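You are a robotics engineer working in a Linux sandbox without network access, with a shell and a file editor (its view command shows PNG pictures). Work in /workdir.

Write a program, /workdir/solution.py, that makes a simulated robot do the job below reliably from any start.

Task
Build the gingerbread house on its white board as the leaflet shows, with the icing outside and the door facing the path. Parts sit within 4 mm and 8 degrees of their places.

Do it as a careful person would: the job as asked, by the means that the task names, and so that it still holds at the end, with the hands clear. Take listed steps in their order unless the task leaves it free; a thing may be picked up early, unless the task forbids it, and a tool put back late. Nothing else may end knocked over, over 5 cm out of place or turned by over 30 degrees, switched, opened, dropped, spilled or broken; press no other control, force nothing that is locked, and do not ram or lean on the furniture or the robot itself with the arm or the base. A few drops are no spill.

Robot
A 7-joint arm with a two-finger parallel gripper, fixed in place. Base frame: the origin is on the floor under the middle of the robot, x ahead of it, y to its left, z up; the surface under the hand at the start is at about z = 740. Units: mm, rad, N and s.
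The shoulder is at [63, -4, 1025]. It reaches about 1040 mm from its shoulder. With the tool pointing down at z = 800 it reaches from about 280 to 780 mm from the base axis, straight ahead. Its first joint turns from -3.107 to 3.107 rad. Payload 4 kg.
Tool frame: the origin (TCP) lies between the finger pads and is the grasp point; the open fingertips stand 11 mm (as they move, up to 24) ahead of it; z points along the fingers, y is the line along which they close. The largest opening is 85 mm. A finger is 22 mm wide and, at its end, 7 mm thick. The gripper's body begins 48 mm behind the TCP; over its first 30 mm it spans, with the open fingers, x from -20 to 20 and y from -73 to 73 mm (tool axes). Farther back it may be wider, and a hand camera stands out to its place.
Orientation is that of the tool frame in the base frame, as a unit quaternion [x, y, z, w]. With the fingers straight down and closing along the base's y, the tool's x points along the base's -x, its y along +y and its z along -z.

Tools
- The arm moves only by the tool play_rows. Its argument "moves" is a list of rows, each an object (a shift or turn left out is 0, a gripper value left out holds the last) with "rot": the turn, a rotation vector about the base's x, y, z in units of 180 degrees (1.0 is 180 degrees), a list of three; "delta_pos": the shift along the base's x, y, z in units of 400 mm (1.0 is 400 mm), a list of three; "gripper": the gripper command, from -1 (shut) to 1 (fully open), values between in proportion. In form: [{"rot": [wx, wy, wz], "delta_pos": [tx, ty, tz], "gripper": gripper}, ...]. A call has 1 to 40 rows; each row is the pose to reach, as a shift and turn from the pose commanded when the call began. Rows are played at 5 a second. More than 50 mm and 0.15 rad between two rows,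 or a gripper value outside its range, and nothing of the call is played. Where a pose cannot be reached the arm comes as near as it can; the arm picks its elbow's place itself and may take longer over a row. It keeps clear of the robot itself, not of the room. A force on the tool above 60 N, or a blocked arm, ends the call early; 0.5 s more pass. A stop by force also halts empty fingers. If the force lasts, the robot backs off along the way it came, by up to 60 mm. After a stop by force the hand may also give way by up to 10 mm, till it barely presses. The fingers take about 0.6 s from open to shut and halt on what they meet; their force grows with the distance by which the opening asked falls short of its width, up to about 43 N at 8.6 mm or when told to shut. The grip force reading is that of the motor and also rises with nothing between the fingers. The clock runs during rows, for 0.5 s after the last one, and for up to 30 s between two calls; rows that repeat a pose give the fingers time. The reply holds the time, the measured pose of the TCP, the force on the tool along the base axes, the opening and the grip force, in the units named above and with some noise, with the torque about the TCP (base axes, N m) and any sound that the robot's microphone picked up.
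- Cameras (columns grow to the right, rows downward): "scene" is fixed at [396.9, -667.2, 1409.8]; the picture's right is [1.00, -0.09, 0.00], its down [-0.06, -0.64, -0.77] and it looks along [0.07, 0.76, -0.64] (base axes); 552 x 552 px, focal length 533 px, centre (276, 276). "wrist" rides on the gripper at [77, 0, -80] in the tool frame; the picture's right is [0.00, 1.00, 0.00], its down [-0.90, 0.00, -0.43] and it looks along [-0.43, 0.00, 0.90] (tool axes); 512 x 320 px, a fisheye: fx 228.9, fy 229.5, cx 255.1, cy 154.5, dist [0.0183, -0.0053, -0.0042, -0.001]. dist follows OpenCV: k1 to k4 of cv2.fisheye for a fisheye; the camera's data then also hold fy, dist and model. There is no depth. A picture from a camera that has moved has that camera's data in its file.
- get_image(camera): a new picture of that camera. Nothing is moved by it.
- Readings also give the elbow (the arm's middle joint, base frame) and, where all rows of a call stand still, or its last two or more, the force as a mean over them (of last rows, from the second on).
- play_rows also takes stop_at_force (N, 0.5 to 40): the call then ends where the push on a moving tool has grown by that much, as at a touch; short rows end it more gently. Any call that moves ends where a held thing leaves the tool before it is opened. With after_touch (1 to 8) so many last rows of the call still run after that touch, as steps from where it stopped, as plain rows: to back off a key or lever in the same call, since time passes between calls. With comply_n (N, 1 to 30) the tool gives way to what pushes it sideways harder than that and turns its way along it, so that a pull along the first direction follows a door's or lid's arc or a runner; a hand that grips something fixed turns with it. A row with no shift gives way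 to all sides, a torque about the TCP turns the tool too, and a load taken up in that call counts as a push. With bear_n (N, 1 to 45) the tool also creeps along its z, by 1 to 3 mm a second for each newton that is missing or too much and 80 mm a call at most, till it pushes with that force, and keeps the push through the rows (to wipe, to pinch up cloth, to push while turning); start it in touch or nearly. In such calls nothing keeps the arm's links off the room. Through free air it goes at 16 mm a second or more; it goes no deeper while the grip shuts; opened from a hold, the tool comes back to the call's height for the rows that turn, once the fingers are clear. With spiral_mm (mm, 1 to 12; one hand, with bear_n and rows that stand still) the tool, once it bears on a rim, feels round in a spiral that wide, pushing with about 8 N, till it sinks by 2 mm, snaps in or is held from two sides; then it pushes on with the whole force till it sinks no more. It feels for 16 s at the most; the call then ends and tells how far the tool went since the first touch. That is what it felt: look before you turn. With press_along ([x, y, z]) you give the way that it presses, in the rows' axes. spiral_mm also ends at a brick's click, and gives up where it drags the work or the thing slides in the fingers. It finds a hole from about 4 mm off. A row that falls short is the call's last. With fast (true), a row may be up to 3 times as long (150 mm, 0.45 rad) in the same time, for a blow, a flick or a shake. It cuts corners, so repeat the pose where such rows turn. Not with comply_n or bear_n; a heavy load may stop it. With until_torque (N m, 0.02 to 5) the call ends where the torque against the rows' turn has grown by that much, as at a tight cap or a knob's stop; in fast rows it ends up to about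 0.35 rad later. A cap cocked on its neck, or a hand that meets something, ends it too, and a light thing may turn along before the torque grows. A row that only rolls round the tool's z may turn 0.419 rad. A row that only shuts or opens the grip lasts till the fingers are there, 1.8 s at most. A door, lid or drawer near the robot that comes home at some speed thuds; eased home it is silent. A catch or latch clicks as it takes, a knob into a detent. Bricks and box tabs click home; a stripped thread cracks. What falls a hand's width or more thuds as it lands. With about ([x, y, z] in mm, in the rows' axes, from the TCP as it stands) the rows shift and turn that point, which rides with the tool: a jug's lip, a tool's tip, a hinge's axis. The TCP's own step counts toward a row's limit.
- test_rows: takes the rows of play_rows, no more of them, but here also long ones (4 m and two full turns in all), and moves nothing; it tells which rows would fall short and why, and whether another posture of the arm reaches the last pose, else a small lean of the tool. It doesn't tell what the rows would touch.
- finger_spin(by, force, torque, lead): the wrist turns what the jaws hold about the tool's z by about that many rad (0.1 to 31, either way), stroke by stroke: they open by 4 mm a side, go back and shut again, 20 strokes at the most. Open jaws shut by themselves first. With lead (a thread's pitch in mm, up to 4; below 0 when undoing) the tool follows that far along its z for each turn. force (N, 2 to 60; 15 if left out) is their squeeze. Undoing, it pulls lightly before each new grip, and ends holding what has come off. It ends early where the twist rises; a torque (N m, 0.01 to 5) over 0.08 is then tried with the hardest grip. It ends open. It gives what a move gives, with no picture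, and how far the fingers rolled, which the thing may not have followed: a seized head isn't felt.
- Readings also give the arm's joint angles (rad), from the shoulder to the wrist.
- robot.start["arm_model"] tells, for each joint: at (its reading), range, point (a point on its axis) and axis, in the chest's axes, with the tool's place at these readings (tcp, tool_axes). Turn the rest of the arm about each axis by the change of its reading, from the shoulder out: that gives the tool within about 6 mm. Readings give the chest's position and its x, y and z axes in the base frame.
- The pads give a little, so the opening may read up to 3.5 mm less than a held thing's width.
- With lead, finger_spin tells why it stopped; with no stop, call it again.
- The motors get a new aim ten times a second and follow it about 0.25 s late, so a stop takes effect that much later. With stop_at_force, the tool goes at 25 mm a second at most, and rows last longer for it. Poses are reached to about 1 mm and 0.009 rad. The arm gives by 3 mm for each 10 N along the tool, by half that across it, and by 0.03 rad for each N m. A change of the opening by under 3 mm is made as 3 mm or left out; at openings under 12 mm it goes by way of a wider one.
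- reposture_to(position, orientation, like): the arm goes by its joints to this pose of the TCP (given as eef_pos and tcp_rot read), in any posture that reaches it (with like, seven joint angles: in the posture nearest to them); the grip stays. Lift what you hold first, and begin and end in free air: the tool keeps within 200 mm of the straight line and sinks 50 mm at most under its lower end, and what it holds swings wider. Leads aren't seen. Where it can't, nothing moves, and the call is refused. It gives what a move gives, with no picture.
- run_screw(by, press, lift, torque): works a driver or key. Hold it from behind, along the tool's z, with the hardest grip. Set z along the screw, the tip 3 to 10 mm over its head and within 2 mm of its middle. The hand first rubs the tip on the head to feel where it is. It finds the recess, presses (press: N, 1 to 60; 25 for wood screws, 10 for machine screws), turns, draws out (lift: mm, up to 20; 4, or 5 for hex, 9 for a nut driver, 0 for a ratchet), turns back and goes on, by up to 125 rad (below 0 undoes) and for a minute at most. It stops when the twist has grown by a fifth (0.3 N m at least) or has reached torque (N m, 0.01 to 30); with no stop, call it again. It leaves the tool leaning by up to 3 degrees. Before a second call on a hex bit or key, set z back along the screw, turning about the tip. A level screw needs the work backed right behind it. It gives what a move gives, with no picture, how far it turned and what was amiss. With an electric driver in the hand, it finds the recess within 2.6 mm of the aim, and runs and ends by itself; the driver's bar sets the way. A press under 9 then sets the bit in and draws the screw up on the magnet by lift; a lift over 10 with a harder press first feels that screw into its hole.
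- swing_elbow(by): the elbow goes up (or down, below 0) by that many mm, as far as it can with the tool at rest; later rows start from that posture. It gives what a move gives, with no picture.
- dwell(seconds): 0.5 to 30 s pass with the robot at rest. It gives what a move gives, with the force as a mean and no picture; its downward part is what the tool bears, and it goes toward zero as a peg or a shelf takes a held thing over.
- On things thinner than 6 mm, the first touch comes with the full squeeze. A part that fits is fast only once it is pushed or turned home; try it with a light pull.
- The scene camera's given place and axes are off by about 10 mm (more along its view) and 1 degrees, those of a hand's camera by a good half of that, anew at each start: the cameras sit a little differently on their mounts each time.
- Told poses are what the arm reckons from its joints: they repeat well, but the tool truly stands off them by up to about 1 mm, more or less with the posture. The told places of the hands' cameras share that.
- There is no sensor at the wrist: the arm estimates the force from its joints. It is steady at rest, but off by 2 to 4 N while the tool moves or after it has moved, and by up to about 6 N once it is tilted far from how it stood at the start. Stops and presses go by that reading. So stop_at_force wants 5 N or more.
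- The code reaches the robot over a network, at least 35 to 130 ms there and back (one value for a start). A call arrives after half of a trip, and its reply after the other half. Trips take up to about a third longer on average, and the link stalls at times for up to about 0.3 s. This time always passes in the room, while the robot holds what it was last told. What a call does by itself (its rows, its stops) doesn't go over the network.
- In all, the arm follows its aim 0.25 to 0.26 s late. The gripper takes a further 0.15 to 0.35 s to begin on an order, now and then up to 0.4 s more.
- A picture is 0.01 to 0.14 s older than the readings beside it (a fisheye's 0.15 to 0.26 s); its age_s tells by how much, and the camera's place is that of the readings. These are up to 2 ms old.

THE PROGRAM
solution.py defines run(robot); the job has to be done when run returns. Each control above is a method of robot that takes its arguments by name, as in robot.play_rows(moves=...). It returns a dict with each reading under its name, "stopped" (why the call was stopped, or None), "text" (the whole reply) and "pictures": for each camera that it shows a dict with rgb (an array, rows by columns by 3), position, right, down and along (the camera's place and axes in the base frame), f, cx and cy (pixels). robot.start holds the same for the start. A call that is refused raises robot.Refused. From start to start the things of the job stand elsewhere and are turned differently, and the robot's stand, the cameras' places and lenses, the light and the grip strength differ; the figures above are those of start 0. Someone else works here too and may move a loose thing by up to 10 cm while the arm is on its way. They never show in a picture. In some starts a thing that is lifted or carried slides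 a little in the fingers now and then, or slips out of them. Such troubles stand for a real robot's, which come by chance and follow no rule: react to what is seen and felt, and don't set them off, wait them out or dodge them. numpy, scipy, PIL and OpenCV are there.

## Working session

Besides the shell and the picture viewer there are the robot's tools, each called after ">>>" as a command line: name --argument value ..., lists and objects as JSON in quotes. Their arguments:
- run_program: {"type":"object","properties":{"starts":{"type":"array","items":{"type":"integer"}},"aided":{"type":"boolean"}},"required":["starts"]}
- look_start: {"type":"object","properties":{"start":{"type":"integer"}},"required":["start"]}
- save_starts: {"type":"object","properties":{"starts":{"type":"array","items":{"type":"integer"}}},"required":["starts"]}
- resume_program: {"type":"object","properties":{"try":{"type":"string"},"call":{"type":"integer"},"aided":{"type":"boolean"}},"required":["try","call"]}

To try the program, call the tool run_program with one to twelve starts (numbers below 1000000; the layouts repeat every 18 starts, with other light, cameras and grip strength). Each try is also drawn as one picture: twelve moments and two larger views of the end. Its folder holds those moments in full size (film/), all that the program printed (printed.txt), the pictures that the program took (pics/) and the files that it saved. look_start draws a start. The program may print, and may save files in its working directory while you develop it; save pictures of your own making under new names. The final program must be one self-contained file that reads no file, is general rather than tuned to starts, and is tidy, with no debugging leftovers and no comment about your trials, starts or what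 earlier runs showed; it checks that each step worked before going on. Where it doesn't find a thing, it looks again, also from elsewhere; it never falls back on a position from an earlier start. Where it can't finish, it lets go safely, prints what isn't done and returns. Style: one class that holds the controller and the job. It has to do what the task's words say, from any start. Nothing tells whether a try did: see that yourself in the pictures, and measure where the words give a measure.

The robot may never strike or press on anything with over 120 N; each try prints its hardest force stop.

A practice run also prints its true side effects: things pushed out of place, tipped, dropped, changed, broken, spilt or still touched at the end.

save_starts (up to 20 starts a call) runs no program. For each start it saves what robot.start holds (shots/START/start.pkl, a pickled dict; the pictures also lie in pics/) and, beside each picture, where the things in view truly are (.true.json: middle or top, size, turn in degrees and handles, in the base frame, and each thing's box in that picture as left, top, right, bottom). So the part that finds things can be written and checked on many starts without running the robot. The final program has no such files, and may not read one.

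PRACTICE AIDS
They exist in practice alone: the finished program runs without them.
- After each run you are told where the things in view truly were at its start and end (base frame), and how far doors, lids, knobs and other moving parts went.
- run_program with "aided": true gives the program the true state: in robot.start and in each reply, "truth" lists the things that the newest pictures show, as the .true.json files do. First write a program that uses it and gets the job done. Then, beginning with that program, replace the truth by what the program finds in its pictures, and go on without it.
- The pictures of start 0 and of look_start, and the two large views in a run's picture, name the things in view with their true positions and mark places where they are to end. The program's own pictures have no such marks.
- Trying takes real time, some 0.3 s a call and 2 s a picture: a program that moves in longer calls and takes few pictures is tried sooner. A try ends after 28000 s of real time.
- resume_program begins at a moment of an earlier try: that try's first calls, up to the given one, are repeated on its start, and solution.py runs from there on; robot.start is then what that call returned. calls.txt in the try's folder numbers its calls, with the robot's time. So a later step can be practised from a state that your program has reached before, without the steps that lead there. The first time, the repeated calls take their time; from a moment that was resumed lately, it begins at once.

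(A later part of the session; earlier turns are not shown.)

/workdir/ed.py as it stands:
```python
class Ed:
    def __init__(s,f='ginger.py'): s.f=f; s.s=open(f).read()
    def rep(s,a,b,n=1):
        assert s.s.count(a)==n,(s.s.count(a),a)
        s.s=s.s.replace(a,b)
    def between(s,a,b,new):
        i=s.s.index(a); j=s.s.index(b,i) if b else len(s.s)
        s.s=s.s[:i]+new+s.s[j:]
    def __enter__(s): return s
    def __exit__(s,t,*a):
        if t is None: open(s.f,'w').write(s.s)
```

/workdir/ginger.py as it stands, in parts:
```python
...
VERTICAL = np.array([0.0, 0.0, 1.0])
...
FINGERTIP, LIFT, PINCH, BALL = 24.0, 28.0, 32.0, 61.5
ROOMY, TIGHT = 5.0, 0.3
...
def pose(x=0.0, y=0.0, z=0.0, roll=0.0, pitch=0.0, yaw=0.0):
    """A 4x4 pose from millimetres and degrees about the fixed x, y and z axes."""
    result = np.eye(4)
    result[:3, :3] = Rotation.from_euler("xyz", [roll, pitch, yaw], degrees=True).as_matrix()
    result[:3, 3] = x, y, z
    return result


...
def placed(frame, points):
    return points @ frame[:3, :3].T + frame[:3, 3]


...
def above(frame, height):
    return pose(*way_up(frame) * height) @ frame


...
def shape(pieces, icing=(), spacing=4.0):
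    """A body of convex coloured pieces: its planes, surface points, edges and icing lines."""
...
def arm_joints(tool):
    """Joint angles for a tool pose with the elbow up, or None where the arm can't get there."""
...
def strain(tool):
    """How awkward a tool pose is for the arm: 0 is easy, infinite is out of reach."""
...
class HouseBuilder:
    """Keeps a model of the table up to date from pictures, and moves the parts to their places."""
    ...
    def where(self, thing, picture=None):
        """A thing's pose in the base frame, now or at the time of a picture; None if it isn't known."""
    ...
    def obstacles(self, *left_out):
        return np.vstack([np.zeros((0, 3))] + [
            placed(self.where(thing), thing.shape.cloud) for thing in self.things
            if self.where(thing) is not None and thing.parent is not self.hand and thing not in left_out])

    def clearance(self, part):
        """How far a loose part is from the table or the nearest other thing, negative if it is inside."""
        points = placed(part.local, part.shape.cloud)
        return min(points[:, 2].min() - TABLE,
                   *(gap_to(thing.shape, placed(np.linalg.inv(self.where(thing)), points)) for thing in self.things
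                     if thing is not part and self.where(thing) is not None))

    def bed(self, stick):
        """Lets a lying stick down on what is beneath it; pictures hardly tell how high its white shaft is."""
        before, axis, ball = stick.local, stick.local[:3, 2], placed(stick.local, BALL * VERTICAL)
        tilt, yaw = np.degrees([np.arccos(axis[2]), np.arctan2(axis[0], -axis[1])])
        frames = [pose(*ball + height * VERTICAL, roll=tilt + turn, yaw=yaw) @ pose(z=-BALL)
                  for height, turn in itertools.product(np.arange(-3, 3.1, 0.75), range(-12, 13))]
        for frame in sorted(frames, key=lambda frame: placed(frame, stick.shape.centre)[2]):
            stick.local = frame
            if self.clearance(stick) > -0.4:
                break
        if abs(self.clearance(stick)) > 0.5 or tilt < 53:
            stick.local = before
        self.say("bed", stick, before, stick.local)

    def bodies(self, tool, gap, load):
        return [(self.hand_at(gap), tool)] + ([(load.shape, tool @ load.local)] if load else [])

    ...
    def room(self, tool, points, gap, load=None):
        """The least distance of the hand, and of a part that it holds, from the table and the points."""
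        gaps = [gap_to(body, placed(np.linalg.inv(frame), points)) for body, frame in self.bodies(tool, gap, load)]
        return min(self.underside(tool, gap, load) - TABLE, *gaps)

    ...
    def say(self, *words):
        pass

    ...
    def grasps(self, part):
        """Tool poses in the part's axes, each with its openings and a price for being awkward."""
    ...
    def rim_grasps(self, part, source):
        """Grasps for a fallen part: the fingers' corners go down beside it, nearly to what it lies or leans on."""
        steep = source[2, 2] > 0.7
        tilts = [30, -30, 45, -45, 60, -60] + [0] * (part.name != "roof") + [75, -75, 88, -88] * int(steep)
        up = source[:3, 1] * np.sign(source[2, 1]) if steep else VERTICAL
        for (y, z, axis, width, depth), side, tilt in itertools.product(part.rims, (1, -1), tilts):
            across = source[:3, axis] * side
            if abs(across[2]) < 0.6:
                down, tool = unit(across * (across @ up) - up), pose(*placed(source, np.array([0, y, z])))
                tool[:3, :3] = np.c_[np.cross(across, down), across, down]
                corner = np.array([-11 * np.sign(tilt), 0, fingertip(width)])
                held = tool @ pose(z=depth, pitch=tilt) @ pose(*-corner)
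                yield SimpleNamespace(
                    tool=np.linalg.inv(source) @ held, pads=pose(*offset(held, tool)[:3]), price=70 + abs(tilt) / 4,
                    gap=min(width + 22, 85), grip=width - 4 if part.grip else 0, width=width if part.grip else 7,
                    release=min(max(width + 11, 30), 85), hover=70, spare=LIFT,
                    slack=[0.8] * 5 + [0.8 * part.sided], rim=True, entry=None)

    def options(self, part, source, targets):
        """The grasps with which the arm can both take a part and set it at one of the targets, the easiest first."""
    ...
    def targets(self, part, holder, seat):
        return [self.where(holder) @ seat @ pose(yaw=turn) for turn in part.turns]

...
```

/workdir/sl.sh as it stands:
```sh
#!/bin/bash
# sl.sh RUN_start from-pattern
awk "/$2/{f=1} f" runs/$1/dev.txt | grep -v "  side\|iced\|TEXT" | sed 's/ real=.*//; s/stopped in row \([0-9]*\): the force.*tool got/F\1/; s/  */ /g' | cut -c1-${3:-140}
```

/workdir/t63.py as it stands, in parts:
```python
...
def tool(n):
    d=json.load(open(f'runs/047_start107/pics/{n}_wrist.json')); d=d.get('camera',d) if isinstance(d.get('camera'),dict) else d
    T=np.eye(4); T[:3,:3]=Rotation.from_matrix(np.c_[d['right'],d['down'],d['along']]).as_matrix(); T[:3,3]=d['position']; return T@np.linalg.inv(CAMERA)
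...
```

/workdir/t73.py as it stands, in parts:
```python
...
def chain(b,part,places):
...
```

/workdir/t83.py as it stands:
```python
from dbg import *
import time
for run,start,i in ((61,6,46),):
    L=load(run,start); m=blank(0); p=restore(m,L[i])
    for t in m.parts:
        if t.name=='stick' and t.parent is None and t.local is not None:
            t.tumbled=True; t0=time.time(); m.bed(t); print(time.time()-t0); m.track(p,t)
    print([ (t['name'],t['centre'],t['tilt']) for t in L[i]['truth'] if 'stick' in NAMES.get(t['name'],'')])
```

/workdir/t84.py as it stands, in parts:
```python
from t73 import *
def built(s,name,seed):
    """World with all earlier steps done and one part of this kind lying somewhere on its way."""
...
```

```bash
cd /workdir && cat > e82.py <<'EOF'
from ed import Ed
with Ed() as e:
    e.between('''    def options(self, part, source, targets):''','''    def targets(self, part, holder, seat):''','''    def options(self, part, source, targets, usable=bool):
        """The grasps with which the arm can both take a part and set it at one of the targets, the easiest first."""
        found, fallen = [], source[2, 2] < (0.98 if part.width == 7 and part.parent is None else 0.7)
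        for grasp in itertools.chain(self.grasps(part), self.rim_grasps(part, source) if fallen else ()):
            price = grasp.price + max(strain(above(source, z) @ grasp.tool) for z in (0, grasp.hover)) / 2
            for number, target in enumerate(targets if np.isfinite(price) and usable(grasp) else []):
                total = price + max(strain(above(target, z) @ grasp.tool) for z in (0, part.foot + 25))
                camera_beneath = (target @ grasp.tool)[2, 0] < -0.93
                if np.isfinite(total) and not camera_beneath:
                    roll = arm_joints(target @ grasp.tool)[6] - arm_joints(source @ grasp.tool)[6]
                    found.append(SimpleNamespace(**dict(vars(grasp), price=total + 1.5 * abs(roll), target=number)))
        return sorted(found, key=lambda grasp: grasp.price)

    def plan(self, part, targets, source=None, margin=ROOMY):
        """The easiest such grasp that also keeps the hand off everything else, or None."""
        source, points = self.where(part) if source is None else source, self.obstacles(part)

        def clear(grasp, frame, gap, least):
            return all(self.room(above(frame, z) @ grasp.tool, points, gap) > least for z in (6 * grasp.rim, 20, 40))

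        def usable(grasp):
            if margin == TIGHT and not grasp.rim:
                grasp.gap = grasp.release - 3
            return clear(grasp, source, grasp.gap, margin)

        return next((grasp for grasp in self.options(part, source, targets, usable)
                     if clear(grasp, targets[grasp.target], grasp.release, ROOMY)), None)

''')
EOF
cp ginger.py old/ginger_v21.py; python e82.py; timeout 300 python -u -c "
import cProfile,pstats
from t84 import *
b,p,pl=built(0,'stick',0); print(p6(p.local))
pr=cProfile.Profile(); print(pr.runcall(chain,b,p,pl)); pstats.Stats(pr).sort_stats('cumtime').print_stats(14)" 2>&1 | grep -v "^$" | cut -c1-130
```

```text
[647.16 -52.05 761.    86.7    0.   -97.38]
('ok', ['table*71', 'board*83'], '38s')
         4711982 function calls (4706284 primitive calls) in 38.487 seconds
   Ordered by: cumulative time
   List reduced from 205 to 14 due to restriction <14>
   ncalls  tottime  percall  cumtime  percall filename:lineno(function)
        1    0.000    0.000   38.487   38.487 /workdir/t73.py:11(chain)
       98    0.002    0.000   38.066    0.388 /workdir/ginger.py:1304(plan)
        2    0.000    0.000   36.942   18.471 /workdir/ginger.py:1720(install)
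       98    0.235    0.002   36.477    0.372 /workdir/ginger.py:1291(options)
        1    0.002    0.002   35.530   35.530 /workdir/ginger.py:1623(relay)
     5805    0.055    0.000   28.103    0.005 /workdir/ginger.py:1308(clear)
    12294    0.062    0.000   28.033    0.002 /workdir/ginger.py:1309(<genexpr>)
     5805    0.016    0.000   28.022    0.005 {built-in method builtins.all}
     6489    0.141    0.000   27.664    0.004 /workdir/ginger.py:567(room)
     5610    0.024    0.000   26.635    0.005 /workdir/ginger.py:1311(usable)
     6489    9.982    0.002   24.201    0.004 /workdir/ginger.py:272(gap_to)
     6489   11.525    0.002   11.525    0.002 {method 'reduceat' of 'numpy.ufunc' objects}
    28699    0.056    0.000    5.233    0.000 {built-in method builtins.max}
    71148    0.151    0.000    4.724    0.000 /workdir/ginger.py:1295(<genexpr>)
```

```bash
cd /workdir && cp old/ginger_v21.py ginger.py && cat > fastroom.py <<'EOF'
import ginger,numpy as np
_room=ginger.HouseBuilder.room; memo={}
def room(s,tool,points,gap,load=None):
    if load is not None: return _room(s,tool,points,gap,load)
    k=(tool.round(6).tobytes(),gap,len(points),float(points[::97].sum()))
    if k not in memo:
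        if len(memo)>200000: memo.clear()
        memo[k]=_room(s,tool,points,gap)
    return memo[k]
ginger.HouseBuilder.room=room
EOF
sed -i 's/^from t73 import \*/from t73 import *\nimport fastroom/' t84.py
export OMP_NUM_THREADS=1 OPENBLAS_NUM_THREADS=1
(timeout 570 python -u t84.py stick "range(0,90)" v > o1.txt &  timeout 570 python -u t84.py tree "range(0,60)" v > o2.txt; wait); cat o1.txt o2.txt | cut -c1-150
```

```text
0 [647 -52 761  87   0 -97] ok ['table*71', 'board*83'] 21s
1 [559 207 765  87   0 119] ok ['drag[ 42. -42.]', 'table*71', 'board*105'] 56s
2 [702 -64 745  87   0  20] ok ['table*71', 'board*94'] 22s
3 [838  22 745  87   0 155] ok ['table*90', 'tray*98', 'board9'] 34s
4 [367  45 745  87   0  63] ok ['table*79', 'board*80'] 28s
5 [727 -21 761  87   0  16] stuck [] 40s
6 [ 545 -233  761   87    0  119] ok ['board*83'] 1s
7 [613 -42 761  87   0  92] ok ['table*71', 'board*81'] 24s
8 [ 628 -237  761   87    0  134] ok ['tray*91', 'board82'] 3s
9 [ 719 -194  761   87    0  108] ok ['table*78', 'board*81'] 16s
10 [491  29 765  87   0  50] ok ['drag[ 30. -52.]', 'board55'] 42s
11 [571 -39 745  87   0  47] ok ['table*80', 'tray*83', 'board0'] 33s
12 [ 793 -202  745   87    0   41] ok ['table*79', 'board*88'] 18s
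13 [ 582 -230  761   87    0   89] ok ['table*70', 'board*84'] 34s
14 [ 672 -189  745   87    0 -102] stuck [] 66s
15 [ 728 -213  761   87    0  124] ok ['table*78', 'board*79'] 16s
16 [ 840 -272  745   87    0  -71] ok ['board*79'] 2s
17 [474  97 745  87   0 -95] ok ['table*81', 'board*85'] 42s
18 [ 731  -56  745   87    0 -152] ok ['board*79'] 4s
0 [366 482 760  90   0 -97] ok ['rack*85', 'board0'] 0s
1 [590 320 764 -90   0 147] ok ['table*70', 'rack*83', 'board3'] 7s
2 [433 494 760  90   0  20] ok ['rack*84', 'board3'] 0s
3 [702 182 764 -90   0  58] ok ['drag[-64.  64.]', 'rack*85', 'board4'] 39s
4 [ 418  -14  744   90    0 -141] ok ['table*90', 'rack*87', 'board0'] 7s
5 [605  45 764  90   0 -47] ok ['rack*94', 'board0'] 1s
6 [413 162 744  90   0 119] ok ['rack*120', 'board3'] 6s
7 [431 387 760  90   0 160] ok ['table*72', 'rack*85', 'board1'] 4s
8 [466 218 744 -90   0 134] ok ['table*71', 'rack*84', 'board3'] 9s
9 [559  95 764 -90   0 -29] ok ['drag[-52.  30.]', 'table*70', 'rack*85', 'board2'] 38s
10 [465 381 760 -90   0  90] ok ['rack*85', 'board8'] 1s
11 [ 414  400  760  -90    0 -162] ok ['rack*84', 'board2'] 1s
12 [496 399 760 -90   0  93] ok ['rack*90', 'board2'] 12s
13 [383 329 760 -90   0 158] ok ['table*71', 'rack*85', 'board1'] 8s
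14 [ 660 -135  744  -90    0  -95] ok ['table*72', 'rack*88', 'board0'] 5s
15 [512 347 760  90   0 124] ok ['table*70', 'rack*82', 'board0'] 4s
16 [720   8 764 -90   0  -5] stuck [] 41s
17 [434 462 744  90   0 -60] ok ['rack*111', 'board4'] 1s
18 [ 453  484  760   90    0 -152] ok ['rack*112', 'board0'] 0s
19 [ 573  193  764   90    0 -166] stuck [] 48s
20 [405 293 760 -90   0  -5] ok ['rack*92', 'board1'] 0s
21 [465 337 760  90   0  40] ok ['rack*84', 'board0'] 1s
22 [479 311 760 -90   0 -59] ok ['table*73', 'rack*85', 'board0'] 6s
23 [528 273 744  90   0  78] ok ['table*79', 'rack*84', 'board0'] 6s
24 [370 275 760 -90   0 -93] ok ['rack*95', 'board4'] 1s
25 [453 307 760  90   0 -77] ok ['table*84', 'rack*84', 'board1'] 7s
26 [561 290 760 -90   0  61] ok ['rack*85', 'board4'] 1s
27 [530 282 760  90   0  72] ok ['table*71', 'rack*84', 'board7'] 4s
28 [451  95 764  90   0 -18] stuck [] 27s
29 [479 207 764  90   0 137] ok ['drag[ 58. -16.]', 'rack*95', 'board1'] 25s
30 [488 434 760 -90   0  39] ok ['rack*85', 'board2'] 0s
31 [358 424 760  90   0  64] ok ['rack*84', 'board1'] 1s
32 [ 430  142  744   90    0 -118] stuck [] 31s
33 [ 464  397  744   90    0 -164] ok ['rack*83', 'board0'] 0s
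34 [511 231 760 -90   0 -36] ok ['table*72', 'rack*88', 'board3'] 15s
35 [543 310 760 -90   0 -33] ok ['table*72', 'rack*84', 'board0'] 6s
36 [405 418 760  90   0 -24] ok ['rack*108', 'board0'] 1s
37 [531  60 764  90   0 129] ok ['drag[ 42. -42.]', 'table*71', 'rack*85', 'board0'] 32s
38 [402 403 760 -90   0 179] ok ['rack*106', 'board1'] 0s
39 [510 419 760 -90   0  83] ok ['rack*85', 'board3'] 0s
40 [527 137 764 -90   0  17] ok ['rack*91', 'board0'] 0s
41 [599  80 764 -90   0 125] ok ['rack*88', 'board3'] 0s
42 [306 224 744 -90   0 -77] ok ['table*78', 'rack*88', 'board0'] 5s
43 [370 440 744 -90   0  95] ok ['rack*92', 'board3'] 0s
44 [556 441 760 -90   0 122] ok ['table*70', 'rack*84', 'board3'] 6s
45 [ 662   69  764  -90    0 -146] stuck [] 16s
46 [423 488 760 -90   0 -82] ok ['table*70', 'rack*84', 'board8'] 4s
47 [415 418 760  90   0 -64] ok ['table*71', 'rack*85', 'board1'] 19s
48 [801 148 764  90   0 136] ok ['drag[-31. 116.]', 'table*79', 'rack*85', 'board2'] 34s
49 [485 191 764 -90   0  -2] ok ['drag[ 0. 30.]', 'rack*87', 'board1'] 34s
50 [ 471  329  760  -90    0 -160] ok ['table*70', 'rack*88', 'board0'] 5s
51 [497 321 760  90   0 -90] ok ['rack*85', 'board0'] 1s
```

```bash
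cd /workdir; ./sl.sh 062_start1 "tumbled stick . 66" 150 | grep -v "track\|^#.*approach" | head -60
```

```text
 tumbled stick [ 660.57 25.09 741.86 5.58 -12.89 -109.62] 2.12 0.78 [ 660.57 25.09 741.86 5.58 -12.89 -109.62]
 carry stick 0.05 [ -0. -0. 76.5 -180. 0. -120. ] [576.89 222.94 748.94 -0.04 0.11 103.37]
 TRUTH stick [660.0, 40.0, 775.0] -80.0 1 mine-true [-0. -6.5 0.8]
 bed stick [ 660.87 25.01 742.39 5.25 -12.98 -109.46] [ 660.87 25.01 742.39 5.25 -12.98 -109.46]
 bed stick [ 661.36 25.01 742.53 5.33 -13.13 -108.79] [ 661.36 25.01 742.53 5.33 -13.13 -108.79]
#57 c123 t=357 reach wrist
 bed stick [ 660.27 25.41 742.95 4.91 -13.19 -109.46] [ 660.27 25.41 742.95 4.91 -13.19 -109.46]
 gripped stick 16.30 12.40 [-0.62 -0.45 0.03 -0.34 -0.56 -0.54]
#59 c126 t=360 grip wrist
 TRUTH stick [660.0, 41.0, 775.0] -80.0 1 mine-true [-0.1 -7.4 1.8]
#60 c128 t=362 take wrist
 TRUTH stick [660.0, 47.0, 802.0] -80.0 1 mine-true [-0.1 -6.5 2. ]
 choose stick [0.72] False [ 0.92 -0.38 -0.13 -0.43 -0.74 -0. ]
 TRUTH stick [576.0, 230.0, 908.0] -77.0 13 mine-true [ 0.8 -6.9 0.3]
 choose stick [0.72] False [ 0.07 0.25 -0.44 -0.22 -0.05 -0. ]
 TRUTH stick [577.0, 230.0, 819.0] -77.0 14 mine-true [ 1.5 -6.7 -0.2]
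 choose stick [0.74] False [-0.8 0.63 -0.53 0.03 0.46 0. ]
#66 c138 t=376 put wrist
 TRUTH stick [578.0, 229.0, 797.0] -77.0 14 mine-true [ 1.1 -6.3 0.3]
 choose stick [0.63] False [-0.32 1.67 -0.41 0.77 -0.09 -0. ]
 entry stick [-0.34 0.54 13.99 0.29 -0.02 0.34]
 short F9 [ 1.1 0.6 -0.4] [ 0.84 -0.9 10.18 0.14 0.13 -0.14]
#68 c142 t=380 sink wrist
 TRUTH stick [578.0, 229.0, 796.0] -78.0 15 mine-true [ 1.9 -6.6 -3.1]
 choose stick [0.68] False [-0.73 1.3 0.96 -1.12 1.63 -0.01]
 sunk stick [-0.35 1.26 12.37 0.09 0.18 -0.2 ] [ 1.1 0.6 -0.4]
 TRUTH stick [577.0, 229.0, 818.0] -78.0 15 mine-true [ 1.8 -7.1 0.1]
 choose stick [0.71] False [ 0.34 1.08 1.15 -1.03 0.68 -0. ]
#72 c150 t=389 put wrist
 TRUTH stick [577.0, 229.0, 797.0] -78.0 15 mine-true [ 2.5 -6.5 0.1]
 choose stick [0.65] False [-0.7 2.17 0.86 -0.47 1.5 0. ]
 entry stick [ 0.02 0.14 13.73 0.05 0.17 -0.11]
 short F9 [0.5 0.7 0.2] [ 0.76 -0.46 10.43 0.09 -0.09 -0.15]
#74 c154 t=393 sink wrist
 TRUTH stick [577.0, 229.0, 796.0] -79.0 16 mine-true [ 3. -6.7 -3. ]
 choose stick [0.14 0.13 0.24 0.31 0.15 0.13] False [ -3.88 0.53 -11.32 -0.16 0.55 -0. ]
 sunk stick [-0.51 0.65 8.41 -0.23 -0.44 -0.07] [0.5 0.7 0.2]
 relax [ 0.9 -1.7 3.6] [ 0.57 -0.73 2.77 -0.29 0.07 0.01]
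 short F6 [-0.9 -0.9 0.7] [ 1.51 -0.02 6.67 -0.34 0.22 0.37]
#76 c159 t=402 sink wrist
 TRUTH stick [576.0, 227.0, 795.0] -80.0 18 mine-true [ 4.1 -5.7 -5.5]
 choose stick [0.11 0.08 0.27 0.27 0.2 0.14] False [-1.22 -0.16 -8.14 0.1 -2.84 -0. ]
 sunk stick [ 1.12 1.33 6.4 0.35 -0.13 0.34] [-0.9 -0.9 0.7]
 relax [ 1.4 -0.5 3.2] [ 0.38 -0.67 2.64 0.19 -0.07 -0.12]
 relax [ 1.1 -0.5 6. ] [ 2.04 -0.67 4.62 0.19 -0.07 -0.23]
#78 c165 t=412 sink wrist
 TRUTH stick [575.0, 228.0, 794.0] -85.0 21 mine-true [ 5.7 -6. -6.9]
 choose stick [0.04 0.17 0.36 0.35 0.15 0.17] False [ 0.79 -0.09 -7.58 -0.12 -3.79 0. ]
 sunk stick [-0.12 1.19 3.75 0.16 1.29 -0.26] [-0.5 0.4 0.7]
#80 c169 t=419 release wrist
 TRUTH stick [628.0, 242.0, 747.0] -123.0 87 mine-true [-49.2 -19.4 36.4]
 choose stick [0.15 0.28 0.11 0.08 0.11 0.1 0.21 0.14 0.08 0.11 0.07 0.07 0.05 0.01] False [ 0.5 0.16 2.17 -1.38 4.71 -0.04]
 choose stick [0.04 0.07 0.08 0.07 0.09 0.17 0.25 0.15 0.08 0.1 0.07 0.07 0.06 0.03] False [-0.51 0.01 0.4 -2.51 6.5 -0.05]
 choose stick [nan] False [ 0. 0. 0. 0. 0. -0.]
 present stick 0.15 0.59 [ 0.13 0.1 0.03 -1.41 1.85 -0. ]
#82 c173 t=430 shown wrist
 choose stick [0.24 0.2 0.21 0.31 0.25 0.14 0.21 0.1 0.17 0.07 0.12 0.21 0.21 0.3 ] False [-1.84 0.33 -2.21 11.87 2.21 -0.42]
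 choose stick [0.24 0.2 0.21 0.31 0.25 0.14 0.21 0.1 0.17 0.07 0.12 0.21 0.21 0.3 ] False [-1.84 0.33 -2.21 11.87 2.21 -0.42]
 choose stick [0.8] False [-0.09 0.07 0.05 -0.96 -0.3 -0. ]
 present stick 0.21 0.62 [-0.05 0.01 0. 0.16 -0.23 0. ]
```

```bash
cd /workdir && ./sl.sh 062_start13 "tumbled stick . *60[56]" 150 | grep -E "tumbled|carry|short|TRUTH|dropped|sunk|entry|present|unw|gripped|no route|bed" | awk '!(/TRUTH/ && $0==p){print} {p=$0}' | head -90
```

```text
 tumbled stick [606.12 57.91 766.13 53.57 18.31 -34.54] 2.11 0.80 [606.12 57.91 766.13 53.57 18.31 -34.54]
 carry stick 0.20 [ 0. -0. 76.5 180. 0. -30. ] [537.61 50.83 750.87 -0. 0.09 -9.36]
 TRUTH stick [587.0, 8.0, 775.0] -78.0 0 mine-true [ 8.6 23.1 10.8]
 bed stick [604.42 58.49 766.63 53.59 18.72 -33.69] [604.63 59.05 764.52 56.8 0. -20.38]
 TRUTH stick [586.0, 8.0, 775.0] -78.0 0 mine-true [ 8.5 23.6 8.6]
 bed stick [604.99 57.51 768.36 56.79 -0.95 -21.4 ] [604.54 56.39 763.59 54.8 0. -22.03]
 TRUTH stick [588.0, 10.0, 775.0] -78.0 4 mine-true [ 5.8 19.9 8.7]
 bed stick [604.71 63.71 766.51 54.8 1.1 -20.21] [604.91 64.29 764.4 55.81 0. -19.43]
 gripped stick 12.50 0.00 [ 0.42 0.5 -0.26 -0.25 0.69 -0.02]
 TRUTH stick [587.0, 7.0, 759.0] -133.0 65 mine-true [ 8. 30.1 24.4]
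 dropped stick
 TRUTH stick [587.0, 7.0, 759.0] -133.0 65 mine-true [21.5 32.2 26.7]
 bed stick [578. -23.07 745.21 65.9 6.07 160.26] [578.27 -22.21 744.01 64.04 0. 162.97]
 tumbled stick [578.27 -22.21 744.01 64.04 0. 162.97] 2.18 0.90 [578. -23.07 745.21 65.9 6.07 160.26]
 carry stick 77.68 [ -0. 20.22 43.09 0. 85.96 -90. ] [ 440. -304.94 748.5 90. 0. 180. ]
 bed stick [577.84 -22.48 743.62 64.09 0.05 163.13] [577.58 -23.35 744.07 66.09 0. 163.16]
 bed stick [577.86 -23.08 745.56 66.06 0.12 163.26] [578.12 -22.21 743.62 64.06 0. 163.31]
 bed stick [577.86 -22.04 743.45 64.08 -0.18 163.26] [577.73 -22.48 744.42 65.08 0. 163.18]
 gripped stick 9.10 12.80 [ 1.26 -0. 0.36 -0.13 -0.92 -0.39]
 TRUTH stick [587.0, 7.0, 759.0] -135.0 66 mine-true [-0.2 0.9 0.2]
 TRUTH stick [587.0, 7.0, 787.0] -135.0 66 mine-true [-0.4 1.3 0.5]
 TRUTH stick [440.0, -271.0, 903.0] 177.0 91 mine-true [-0. 1.2 0.8]
 TRUTH stick [440.0, -271.0, 783.0] 173.0 91 mine-true [0.4 0.5 0. ]
 TRUTH stick [439.0, -271.0, 762.0] 175.0 91 mine-true [0.9 1. 0.5]
 entry stick [ 0.24 17.04 0.57 0.11 0.01 -0.2 ]
 TRUTH stick [440.0, -272.0, 747.0] -163.0 87 mine-true [0.1 1.2 3. ]
 sunk stick [-0.22 -3.8 -1.31 0.79 0.36 0.31] [ 0.7 -1.8 1.5]
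 bed stick [ 440.47 -305.9 748.22 90.01 0. -179.14] [ 440.47 -305.82 745. 87.01 0. -179.14]
 carry stick 81.21 [ 0. 21.12 39.58 180. 57.01 90. ] [537.71 50.77 750.87 -0.01 0.04 -9.44]
 bed stick [ 440.41 -305.78 744.98 87.01 -0. -179.29] [ 440.41 -305.78 744.98 87.01 0. -179.29]
 bed stick [ 440.52 -306.58 744.95 87.01 -0. -179.41] [ 440.52 -306.58 744.95 87.01 0. -179.41]
 gripped stick 9.10 5.60 [-0.33 0.53 -1. 0.03 0. -0.07]
 TRUTH stick [439.0, -272.0, 747.0] -168.0 87 mine-true [ 0.7 0.4 -0.4]
 TRUTH stick [439.0, -272.0, 775.0] -168.0 87 mine-true [-0.1 0.9 1.1]
 TRUTH stick [539.0, 50.0, 910.0] 126.0 1 mine-true [-0.8 1. 0.2]
 TRUTH stick [538.0, 49.0, 823.0] 126.0 0 mine-true [-0.9 1.4 -2.3]
 TRUTH stick [535.0, 51.0, 802.0] 125.0 1 mine-true [ 0.3 1. -2.1]
 TRUTH stick [610.0, 41.0, 785.0] -176.0 7 mine-true [-4. -1.2 0.9]
 entry stick [ 1.07 5.11 14.04 -1.11 -0.06 -2.49]
 TRUTH stick [539.0, 47.0, 795.0] 127.0 1 mine-true [-0.5 1.2 -8.9]
 sunk stick [ -0.6 -0.98 -10.65 -0.55 -0.39 1.72] [-0.6 -1.1 1.3]
 TRUTH stick [513.0, 71.0, 767.0] 53.0 86 mine-true [ 25.4 -22. 18.2]
 present stick 0.06 0.65 [ 0.08 0. 0.01 0.03 0.5 -0. ]
 TRUTH stick [513.0, 71.0, 767.0] 53.0 86 mine-true [ 23.8 -20.4 18.3]
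 present stick 0.07 0.61 [-0.11 -0.14 0.01 1.17 -1.18 0.01]
 TRUTH stick [513.0, 71.0, 767.0] 53.0 86 mine-true [ 95.1 -32.1 18.1]
 bed stick [ 544.11 55.84 773.88 95.82 2.38 -122.79] [ 544.29 55.72 765.73 86.82 0. -123.04]
 tumbled stick [ 544.29 55.72 765.73 86.82 0. -123.04] 2.12 0.80 [ 544.11 55.84 773.88 95.82 2.38 -122.79]
 carry stick 82.81 [ 0. 21.11 39.65 180. 56.82 90. ] [537.54 51.12 750.32 -0. 0.02 -9.43]
 TRUTH stick [513.0, 71.0, 767.0] 53.0 86 mine-true [2.1 3.7 0.7]
 bed stick [ 542.87 53.04 764.78 86.88 -0.17 -125.92] [ 542.87 53.04 765.53 86.88 0. -125.93]
 bed stick [ 541.96 52.71 764.97 86.91 -0.01 -126.18] [ 541.96 52.71 765.72 86.91 0. -126.18]
 bed stick [ 539.23 49.03 766.26 86.93 -0.25 -130.47] [ 539.23 49.03 765.51 86.93 -0. -130.49]
 gripped stick 9.10 14.30 [ 0.13 -0.02 -0.07 -0.21 -0.01 -0.22]
 TRUTH stick [513.0, 71.0, 767.0] 53.0 86 mine-true [-0.3 0.8 0.2]
 TRUTH stick [513.0, 71.0, 795.0] 53.0 86 mine-true [-0.1 0.2 2. ]
 TRUTH stick [539.0, 49.0, 819.0] -84.0 0 mine-true [-1.3 1.8 0.6]
 TRUTH stick [538.0, 50.0, 800.0] -84.0 1 mine-true [-0.1 1. -1.6]
 entry stick [ 0.83 1.6 12.73 -0.56 -0.29 -0.63]
 short F11 [ 0. -0.9 0.5] [2.8 0.67 1.59 0.19 0.59 0.2 ]
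 TRUTH stick [539.0, 48.0, 795.0] -83.0 2 mine-true [-0.7 0.5 -7.2]
 sunk stick [-0.74 -1.05 8.23 -0.67 0.73 0.92] [ 0. -0.9 0.5]
 short F7 [ 0.1 -1.9 0.6] [ 2.74 -0.28 1.96 0.03 0.35 -0.04]
 TRUTH stick [537.0, 50.0, 795.0] -84.0 6 mine-true [ 1.6 -0.5 -7.2]
 sunk stick [ 0.09 0.14 2.61 -0.34 -1.21 0.07] [ 0.1 -1.9 0.6]
 TRUTH stick [539.0, 50.0, 795.0] -84.0 4 mine-true [ 0.7 -1.2 -8.1]
 sunk stick [ 0.24 -1.16 2.77 -0.44 -0.57 -0.29] [-0.2 -0.7 -1.8]
 TRUTH stick [512.0, 69.0, 767.0] -123.0 86 mine-true [ 26.9 -19.7 18.4]
 present stick 0.18 0.64 [-0.11 0.01 0. -0.14 -1.51 -0. ]
 TRUTH stick [512.0, 69.0, 767.0] -123.0 86 mine-true [ 25.1 -18.7 18.4]
 present stick 0.23 0.62 [-0.02 -0.18 -0.01 1.7 0.06 0. ]
 TRUTH stick [512.0, 69.0, 767.0] -123.0 86 mine-true [ 96.4 -30.1 18.1]
 bed stick [ 548.07 63.43 764.62 86.91 0.07 -111.49] [ 548.07 63.43 766.12 86.91 -0. -111.48]
 tumbled stick [ 548.07 63.43 766.12 86.91 -0. -111.48] 2.14 0.81 [ 548.07 63.43 764.62 86.91 0.07 -111.49]
 carry stick 89.41 [ 0. 21.12 39.62 -180. 56.91 90. ] [537.65 51.11 750.65 0. 0.04 -9.42]
 TRUTH stick [512.0, 69.0, 767.0] -123.0 86 mine-true [3.6 7.2 1. ]
 bed stick [ 548.16 64.63 765.2 86.97 0.05 -110.41] [ 548.16 64.63 765.95 86.97 0. -110.41]
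 bed stick [ 547.27 62.5 765.19 87.02 -0.1 -112.46] [ 547.27 62.5 765.94 87.02 0. -112.47]
 bed stick [ 545.31 58.92 765.35 87.06 -0.18 -115.8 ] [ 545.31 58.92 766.1 87.06 0. -115.81]
 gripped stick 9.10 5.90 [ 0.06 -2.31 0.27 1.43 0.05 -2.97]
 TRUTH stick [516.0, 75.0, 767.0] 57.0 87 mine-true [-0.9 1.1 0.7]
 TRUTH stick [516.0, 75.0, 795.0] 57.0 87 mine-true [-1.2 -0.9 0.9]
 short stopped in row 5: the held thing left the tool; the commanded pose is now the measured one [ 0.1 -1.8 -2.6] [ 71.81 82.96 -123.08 -17.81 -26.49
 unwind [ 511.26 76.95 907.55 -179.96 -30.13 -22.35] [ 1.11 0.45 0.93 2.15 -0.1 0.29 -0.6 ] 912.50
 unwound [ 511.26 76.95 907.55 -179.96 -30.13 -22.35] [ 1.11 0.45 0.93 2.15 -0.1 0.29 -0.6 ]
 TRUTH stick [528.0, 72.0, 767.0] 71.0 87 mine-true [ 9.4 -20.9 53.8]
 dropped stick
 TRUTH stick [528.0, 72.0, 767.0] 71.0 87 mine-true [ 9.7 -20.9 18.6]
 present stick 0.23 0.61 [-0.01 0.08 -0. -1.67 -0.16 -0. ]
 TRUTH stick [528.0, 72.0, 767.0] 71.0 87 mine-true [ 80.4 -32.7 18.2]
```

```bash
cd /workdir && cat > e83.py <<'EOF'
from ed import Ed
with Ed() as e:
    e.between('''    def bed(self, stick):''','''    def bodies(self, tool''','''    def bed(self, stick):
        """Lets a loose stick down on what is beneath it, upright or lying; pictures hardly show its white shaft."""
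        before, axis, ball = stick.local, stick.local[:3, 2], placed(stick.local, BALL * VERTICAL)
        tilt, yaw = np.degrees([np.arccos(min(axis[2], 1)), np.arctan2(axis[0], -axis[1])])
        frames = [pose(*ball + height * VERTICAL, roll=roll, yaw=yaw) @ pose(z=-BALL)
                  for height, roll in itertools.product(np.arange(-3, 3.1, 0.75), [0, *tilt + np.arange(-12, 13)])]
        for frame in sorted(frames, key=lambda frame: (frame[2, 2] < 1, placed(frame, stick.shape.centre)[2])):
            stick.local = frame
            if abs(self.clearance(stick)) < 0.5:
                self.say("bed", stick, before, stick.local)
                return
        stick.local = before

''')
    e.rep('''                    gap=min(width + 22, 85), grip=width - 4 if part.grip else 0, width=width if part.grip else 7,
''','''                    gap=min(width + 22, 85), grip=width - 4 if part.name == "roof" else 0,
                    width=width if part.grip else 7,
''')
EOF
python e83.py && python t83.py && echo '{"kinds":["stick"],"fly":9}' > sabotage.json
```

```text
   bed stick [ 697.84 -357.42  753.95  -96.34    0.52  129.55] [ 698.04 -357.26  744.73   86.34    0.    -50.39]
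0.08236360549926758
   track stick 0.95 0.95 [ 1.7  -0.16  0.08  0.   -1.99 -0.  ]
   bed stick [ 699.05 -358.63  744.57   86.35   -0.13  -52.37] [ 699.05 -358.63  744.57   86.35    0.    -52.38]
[('peppermint stick', [568.0, -36.0, 785.0], 0), ('peppermint stick', [672.0, -380.0, 747.0], 87)]
```

>>> run_program --starts '[1,2,7,9,13,15]' --aided true

```text
start 1: the program ran to its end; ended at 826 s after 418 calls; force stops 0; side effects: none; picture: runs/063_start1/film.png
truly, at the start (base frame, mm): slotted house board middle [508.0, 170.0, 750.0], turned 103.0 degrees; gingerbread window gable middle [663.0, 454.0, 807.0], turned -84.0 degrees; gingerbread door gable middle [603.0, 448.0, 807.0], turned -84.0 degrees; gingerbread wall middle [544.0, 441.0, 783.0], turned -84.0 degrees; gingerbread roof middle [584.0, -200.0, 768.0], turned 86.0 degrees; gingerbread fir tree middle [420.0, 471.0, 784.0], turned -84.0 degrees; peppermint stick middle [669.0, -60.0, 781.0], turned -87.0 degrees; gingerbread wall middle [484.0, 435.0, 783.0], turned -84.0 degrees; gingerbread roof middle [439.0, -169.0, 768.0], turned -165.0 degrees; gingerbread fir tree middle [429.0, 387.0, 784.0], turned -84.0 degrees; peppermint stick middle [675.0, -180.0, 781.0], turned -87.0 degrees; gingerbread chimney middle [815.0, -86.0, 767.0], turned -42.0 degrees; roof rack middle [547.0, -127.0, 748.0], turned -87.0 degrees
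truly, at the end (base frame, mm): slotted house board middle [508.0, 170.0, 750.0], turned 103.0 degrees; gingerbread window gable middle [439.0, 154.0, 811.0], turned -77.0 degrees; gingerbread door gable middle [542.0, 178.0, 811.0], turned 103.0 degrees; gingerbread wall middle [502.0, 115.0, 787.0], turned 13.0 degrees; gingerbread roof middle [500.0, 125.0, 851.0], turned 13.0 degrees; gingerbread fir tree middle [539.0, 278.0, 788.0], turned 103.0 degrees; peppermint stick middle [578.0, 223.0, 785.0], turned -58.0 degrees; gingerbread wall middle [478.0, 216.0, 787.0], turned -167.0 degrees; gingerbread roof middle [481.0, 207.0, 851.0], turned -167.0 degrees; gingerbread fir tree middle [584.0, 85.0, 788.0], turned 104.0 degrees; peppermint stick middle [594.0, 153.0, 785.0], turned -62.0 degrees; gingerbread chimney middle [491.0, 166.0, 882.0], turned -77.0 degrees; leaflet middle [891.0, 215.0, 873.0], turned -86.0 degrees; wall rack middle [544.0, 441.0, 748.0], turned -84.0 degrees; roof rack middle [547.0, -127.0, 748.0], turned -87.0 degrees
The house is built.

start 2: the program ran to its end; ended at 991 s after 432 calls; force stops 0; side effects: none; picture: runs/063_start2/film.png
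truly, at the start (base frame, mm): slotted house board middle [604.0, 119.0, 750.0], turned -74.0 degrees; gingerbread window gable middle [613.0, 439.0, 807.0], turned -76.0 degrees; gingerbread door gable middle [555.0, 425.0, 807.0], turned -76.0 degrees; gingerbread wall middle [497.0, 410.0, 783.0], turned -76.0 degrees; gingerbread roof middle [552.0, -197.0, 768.0], turned 78.0 degrees; gingerbread fir tree middle [370.0, 422.0, 784.0], turned -76.0 degrees; peppermint stick middle [642.0, -143.0, 781.0], turned -88.0 degrees; gingerbread wall middle [439.0, 396.0, 783.0], turned -76.0 degrees; gingerbread roof middle [374.0, -163.0, 768.0], turned -103.0 degrees; gingerbread fir tree middle [391.0, 341.0, 784.0], turned -76.0 degrees; peppermint stick middle [646.0, -263.0, 781.0], turned -88.0 degrees; gingerbread chimney middle [706.0, -93.0, 767.0], turned -179.0 degrees; wall rack middle [497.0, 410.0, 748.0], turned -76.0 degrees
truly, at the end (base frame, mm): slotted house board middle [604.0, 119.0, 750.0], turned -74.0 degrees; gingerbread window gable middle [673.0, 139.0, 811.0], turned 106.0 degrees; gingerbread door gable middle [570.0, 110.0, 811.0], turned -74.0 degrees; gingerbread wall middle [636.0, 75.0, 787.0], turned 16.0 degrees; gingerbread roof middle [610.0, 165.0, 851.0], turned -164.0 degrees; gingerbread fir tree middle [578.0, 9.0, 788.0], turned -74.0 degrees; peppermint stick middle [541.0, 64.0, 785.0], turned 92.0 degrees; gingerbread roof middle [633.0, 84.0, 851.0], turned 16.0 degrees; gingerbread fir tree middle [525.0, 200.0, 788.0], turned -74.0 degrees; peppermint stick middle [517.0, 132.0, 785.0], turned -51.0 degrees; gingerbread chimney middle [622.0, 124.0, 882.0], turned -74.0 degrees; roof rack middle [519.0,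 -207.0, 748.0], turned -88.0 degrees; leaflet middle [859.0, 131.0, 873.0], turned -90.0 degrees
The house is built.

start 7: the program ran to its end; ended at 1651 s after 608 calls; force stops 0; side effects: none; picture: runs/063_start7/film.png
truly, at the start (base frame, mm): slotted house board middle [537.0, 122.0, 750.0], turned -7.0 degrees; gingerbread window gable middle [662.0, 362.0, 807.0], turned -89.0 degrees; gingerbread door gable middle [602.0, 360.0, 807.0], turned -89.0 degrees; gingerbread wall middle [542.0, 359.0, 783.0], turned -89.0 degrees; gingerbread roof middle [585.0, -116.0, 768.0], turned -93.0 degrees; gingerbread fir tree middle [421.0, 398.0, 784.0], turned -89.0 degrees; peppermint stick middle [673.0, -62.0, 781.0], turned -93.0 degrees; gingerbread wall middle [482.0, 358.0, 783.0], turned -89.0 degrees; gingerbread roof middle [460.0, -109.0, 768.0], turned -93.0 degrees; gingerbread fir tree middle [423.0, 314.0, 784.0], turned -89.0 degrees; peppermint stick middle [666.0, -182.0, 781.0], turned -93.0 degrees; gingerbread chimney middle [725.0, -120.0, 767.0], turned 119.0 degrees; roof rack middle [545.0, -114.0, 748.0], turned -93.0 degrees
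truly, at the end (base frame, mm): slotted house board middle [537.0, 122.0, 750.0], turned -7.0 degrees; gingerbread window gable middle [546.0, 193.0, 811.0], turned 173.0 degrees; gingerbread door gable middle [532.0, 87.0, 811.0], turned -7.0 degrees; gingerbread roof middle [581.0, 135.0, 851.0], turned 83.0 degrees; gingerbread fir tree middle [628.0, 55.0, 788.0], turned -7.0 degrees; peppermint stick middle [563.0, 39.0, 785.0], turned -32.0 degrees; gingerbread wall middle [489.0, 147.0, 787.0], turned -97.0 degrees; gingerbread roof middle [497.0, 146.0, 851.0], turned -97.0 degrees; gingerbread fir tree middle [431.0, 81.0, 788.0], turned -7.0 degrees; peppermint stick middle [491.0, 48.0, 785.0], turned -87.0 degrees; gingerbread chimney middle [539.0, 140.0, 882.0], turned 173.0 degrees; roof rack middle [545.0, -114.0, 748.0], turned -93.0 degrees
The house is built.

start 9: the program ran to its end; ended at 1411 s after 517 calls; force stops 0; side effects: wj stick1 broken; picture: runs/063_start9/film.png
truly, at the start (base frame, mm): slotted house board middle [659.0, 48.0, 750.0], turned -13.0 degrees; gingerbread window gable middle [731.0, 280.0, 807.0], turned -90.0 degrees; gingerbread door gable middle [671.0, 280.0, 807.0], turned -90.0 degrees; gingerbread wall middle [611.0, 280.0, 783.0], turned -90.0 degrees; gingerbread roof middle [653.0, -213.0, 768.0], turned -93.0 degrees; gingerbread fir tree middle [491.0, 323.0, 784.0], turned -90.0 degrees; peppermint stick middle [741.0, -157.0, 781.0], turned -93.0 degrees; gingerbread wall middle [551.0, 281.0, 783.0], turned -90.0 degrees; gingerbread roof middle [510.0, -240.0, 768.0], turned 86.0 degrees; gingerbread fir tree middle [491.0, 239.0, 784.0], turned -90.0 degrees;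 peppermint stick middle [735.0, -277.0, 781.0], turned -93.0 degrees; gingerbread chimney middle [885.0, -223.0, 767.0], turned -138.0 degrees; wall rack middle [611.0, 280.0, 748.0], turned -90.0 degrees
truly, at the end (base frame, mm): slotted house board middle [659.0, 48.0, 750.0], turned -13.0 degrees; gingerbread window gable middle [675.0, 118.0, 811.0], turned 167.0 degrees; gingerbread door gable middle [652.0, 14.0, 811.0], turned -13.0 degrees; gingerbread roof middle [623.0, 75.0, 851.0], turned -103.0 degrees; gingerbread fir tree middle [744.0, -27.0, 788.0], turned -13.0 degrees; peppermint stick middle [677.0, -37.0, 785.0], turned -29.0 degrees; gingerbread roof middle [705.0, 57.0, 851.0], turned 77.0 degrees; gingerbread fir tree middle [551.0, 16.0, 788.0], turned -12.0 degrees; peppermint stick middle [741.0, -313.0, 759.0], turned 113.0 degrees; gingerbread chimney middle [664.0, 65.0, 882.0], turned -13.0 degrees; wall rack middle [611.0, 280.0, 748.0], turned -90.0 degrees; leaflet middle [956.0, 96.0, 873.0], turned -89.0 degrees
Stopped: the stick has fallen and is nowhere to be seen. Not done: stick.

start 13: the program ran to its end; ended at 1905 s after 660 calls; force stops 0; side effects: none; picture: runs/063_start13/film.png
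truly, at the start (base frame, mm): slotted house board middle [586.0, 123.0, 750.0], turned -9.0 degrees; gingerbread window gable middle [594.0, 368.0, 807.0], turned -88.0 degrees; gingerbread door gable middle [534.0, 366.0, 807.0], turned -88.0 degrees; gingerbread wall middle [474.0, 364.0, 783.0], turned -88.0 degrees; gingerbread roof middle [561.0, -144.0, 768.0], turned -98.0 degrees; gingerbread fir tree middle [353.0, 402.0, 784.0], turned -88.0 degrees; peppermint stick middle [653.0, -95.0, 781.0], turned -98.0 degrees; gingerbread wall middle [414.0, 362.0, 783.0], turned -88.0 degrees; gingerbread roof middle [420.0, -112.0, 768.0], turned 6.0 degrees; gingerbread fir tree middle [356.0, 318.0, 784.0], turned -88.0 degrees; peppermint stick middle [637.0, -214.0, 781.0], turned -98.0 degrees; gingerbread chimney middle [766.0, -171.0, 767.0], turned 125.0 degrees; roof rack middle [521.0, -139.0, 748.0], turned -98.0 degrees; wall rack middle [474.0, 364.0, 748.0], turned -88.0 degrees
truly, at the end (base frame, mm): slotted house board middle [586.0, 123.0, 750.0], turned -9.0 degrees; gingerbread window gable middle [597.0, 194.0, 811.0], turned 171.0 degrees; gingerbread door gable middle [580.0, 88.0, 811.0], turned -9.0 degrees; gingerbread wall middle [640.0, 132.0, 787.0], turned 81.0 degrees; gingerbread roof middle [547.0, 148.0, 851.0], turned -99.0 degrees; gingerbread fir tree middle [675.0, 53.0, 788.0], turned 171.0 degrees; peppermint stick middle [584.0, -34.0, 747.0], turned 48.0 degrees; gingerbread wall middle [538.0, 149.0, 787.0], turned -99.0 degrees; gingerbread roof middle [631.0, 134.0, 851.0], turned 81.0 degrees; gingerbread fir tree middle [480.0, 85.0, 788.0], turned -9.0 degrees; gingerbread chimney middle [589.0, 141.0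, 882.0], turned 171.0 degrees; leaflet middle [854.0, 109.0, 873.0], turned -92.0 degrees; roof rack middle [521.0, -139.0, 748.0], turned -98.0 degrees; wall rack middle [476.0, 364.0, 748.0], turned -88.0 degrees
Stopped: the stick doesn't get to its place. Not done: stick.

start 15: the program ran to its end; ended at 1137 s after 453 calls; force stops 0; side effects: wj stick1 broken; picture: runs/063_start15/film.png
truly, at the start (base frame, mm): slotted house board middle [654.0, -10.0, 750.0], turned -3.0 degrees; gingerbread window gable middle [714.0, 239.0, 807.0], turned -117.0 degrees; gingerbread door gable middle [661.0, 266.0, 807.0], turned -117.0 degrees; gingerbread wall middle [607.0, 292.0, 783.0], turned -117.0 degrees; gingerbread roof middle [655.0, -230.0, 768.0], turned -91.0 degrees; gingerbread fir tree middle [519.0, 384.0, 784.0], turned -117.0 degrees; peppermint stick middle [741.0, -172.0, 781.0], turned -91.0 degrees; gingerbread wall middle [553.0, 319.0, 783.0], turned -117.0 degrees; gingerbread roof middle [498.0, -293.0, 768.0], turned 55.0 degrees; gingerbread fir tree middle [481.0, 309.0, 784.0], turned -117.0 degrees; peppermint stick middle [738.0, -292.0, 781.0], turned -91.0 degrees; gingerbread chimney middle [833.0, -188.0, 767.0], turned 59.0 degrees; wall rack middle [607.0, 292.0, 748.0], turned -117.0 degrees
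truly, at the end (base frame, mm): slotted house board middle [654.0, -10.0, 750.0], turned -3.0 degrees; gingerbread window gable middle [659.0, 62.0, 811.0], turned 176.0 degrees; gingerbread door gable middle [652.0, -45.0, 811.0], turned -3.0 degrees; gingerbread wall middle [604.0, 12.0, 787.0], turned -93.0 degrees; gingerbread roof middle [613.0, 11.0, 851.0], turned -94.0 degrees; gingerbread fir tree middle [750.0, -70.0, 788.0], turned -3.0 degrees; peppermint stick middle [685.0, -92.0, 785.0], turned -35.0 degrees; gingerbread roof middle [698.0, 5.0, 851.0], turned 86.0 degrees; gingerbread fir tree middle [553.0, -59.0, 788.0], turned -3.0 degrees; peppermint stick middle [796.0, -290.0, 747.0], turned 28.0 degrees; gingerbread chimney middle [655.0, 8.0, 882.0], turned -4.0 degrees; wall rack middle [607.0, 292.0, 748.0], turned -117.0 degrees; leaflet middle [950.0, 70.0, 873.0], turned -90.0 degrees
Stopped: the stick has fallen and is nowhere to be seen. Not done: stick.
```

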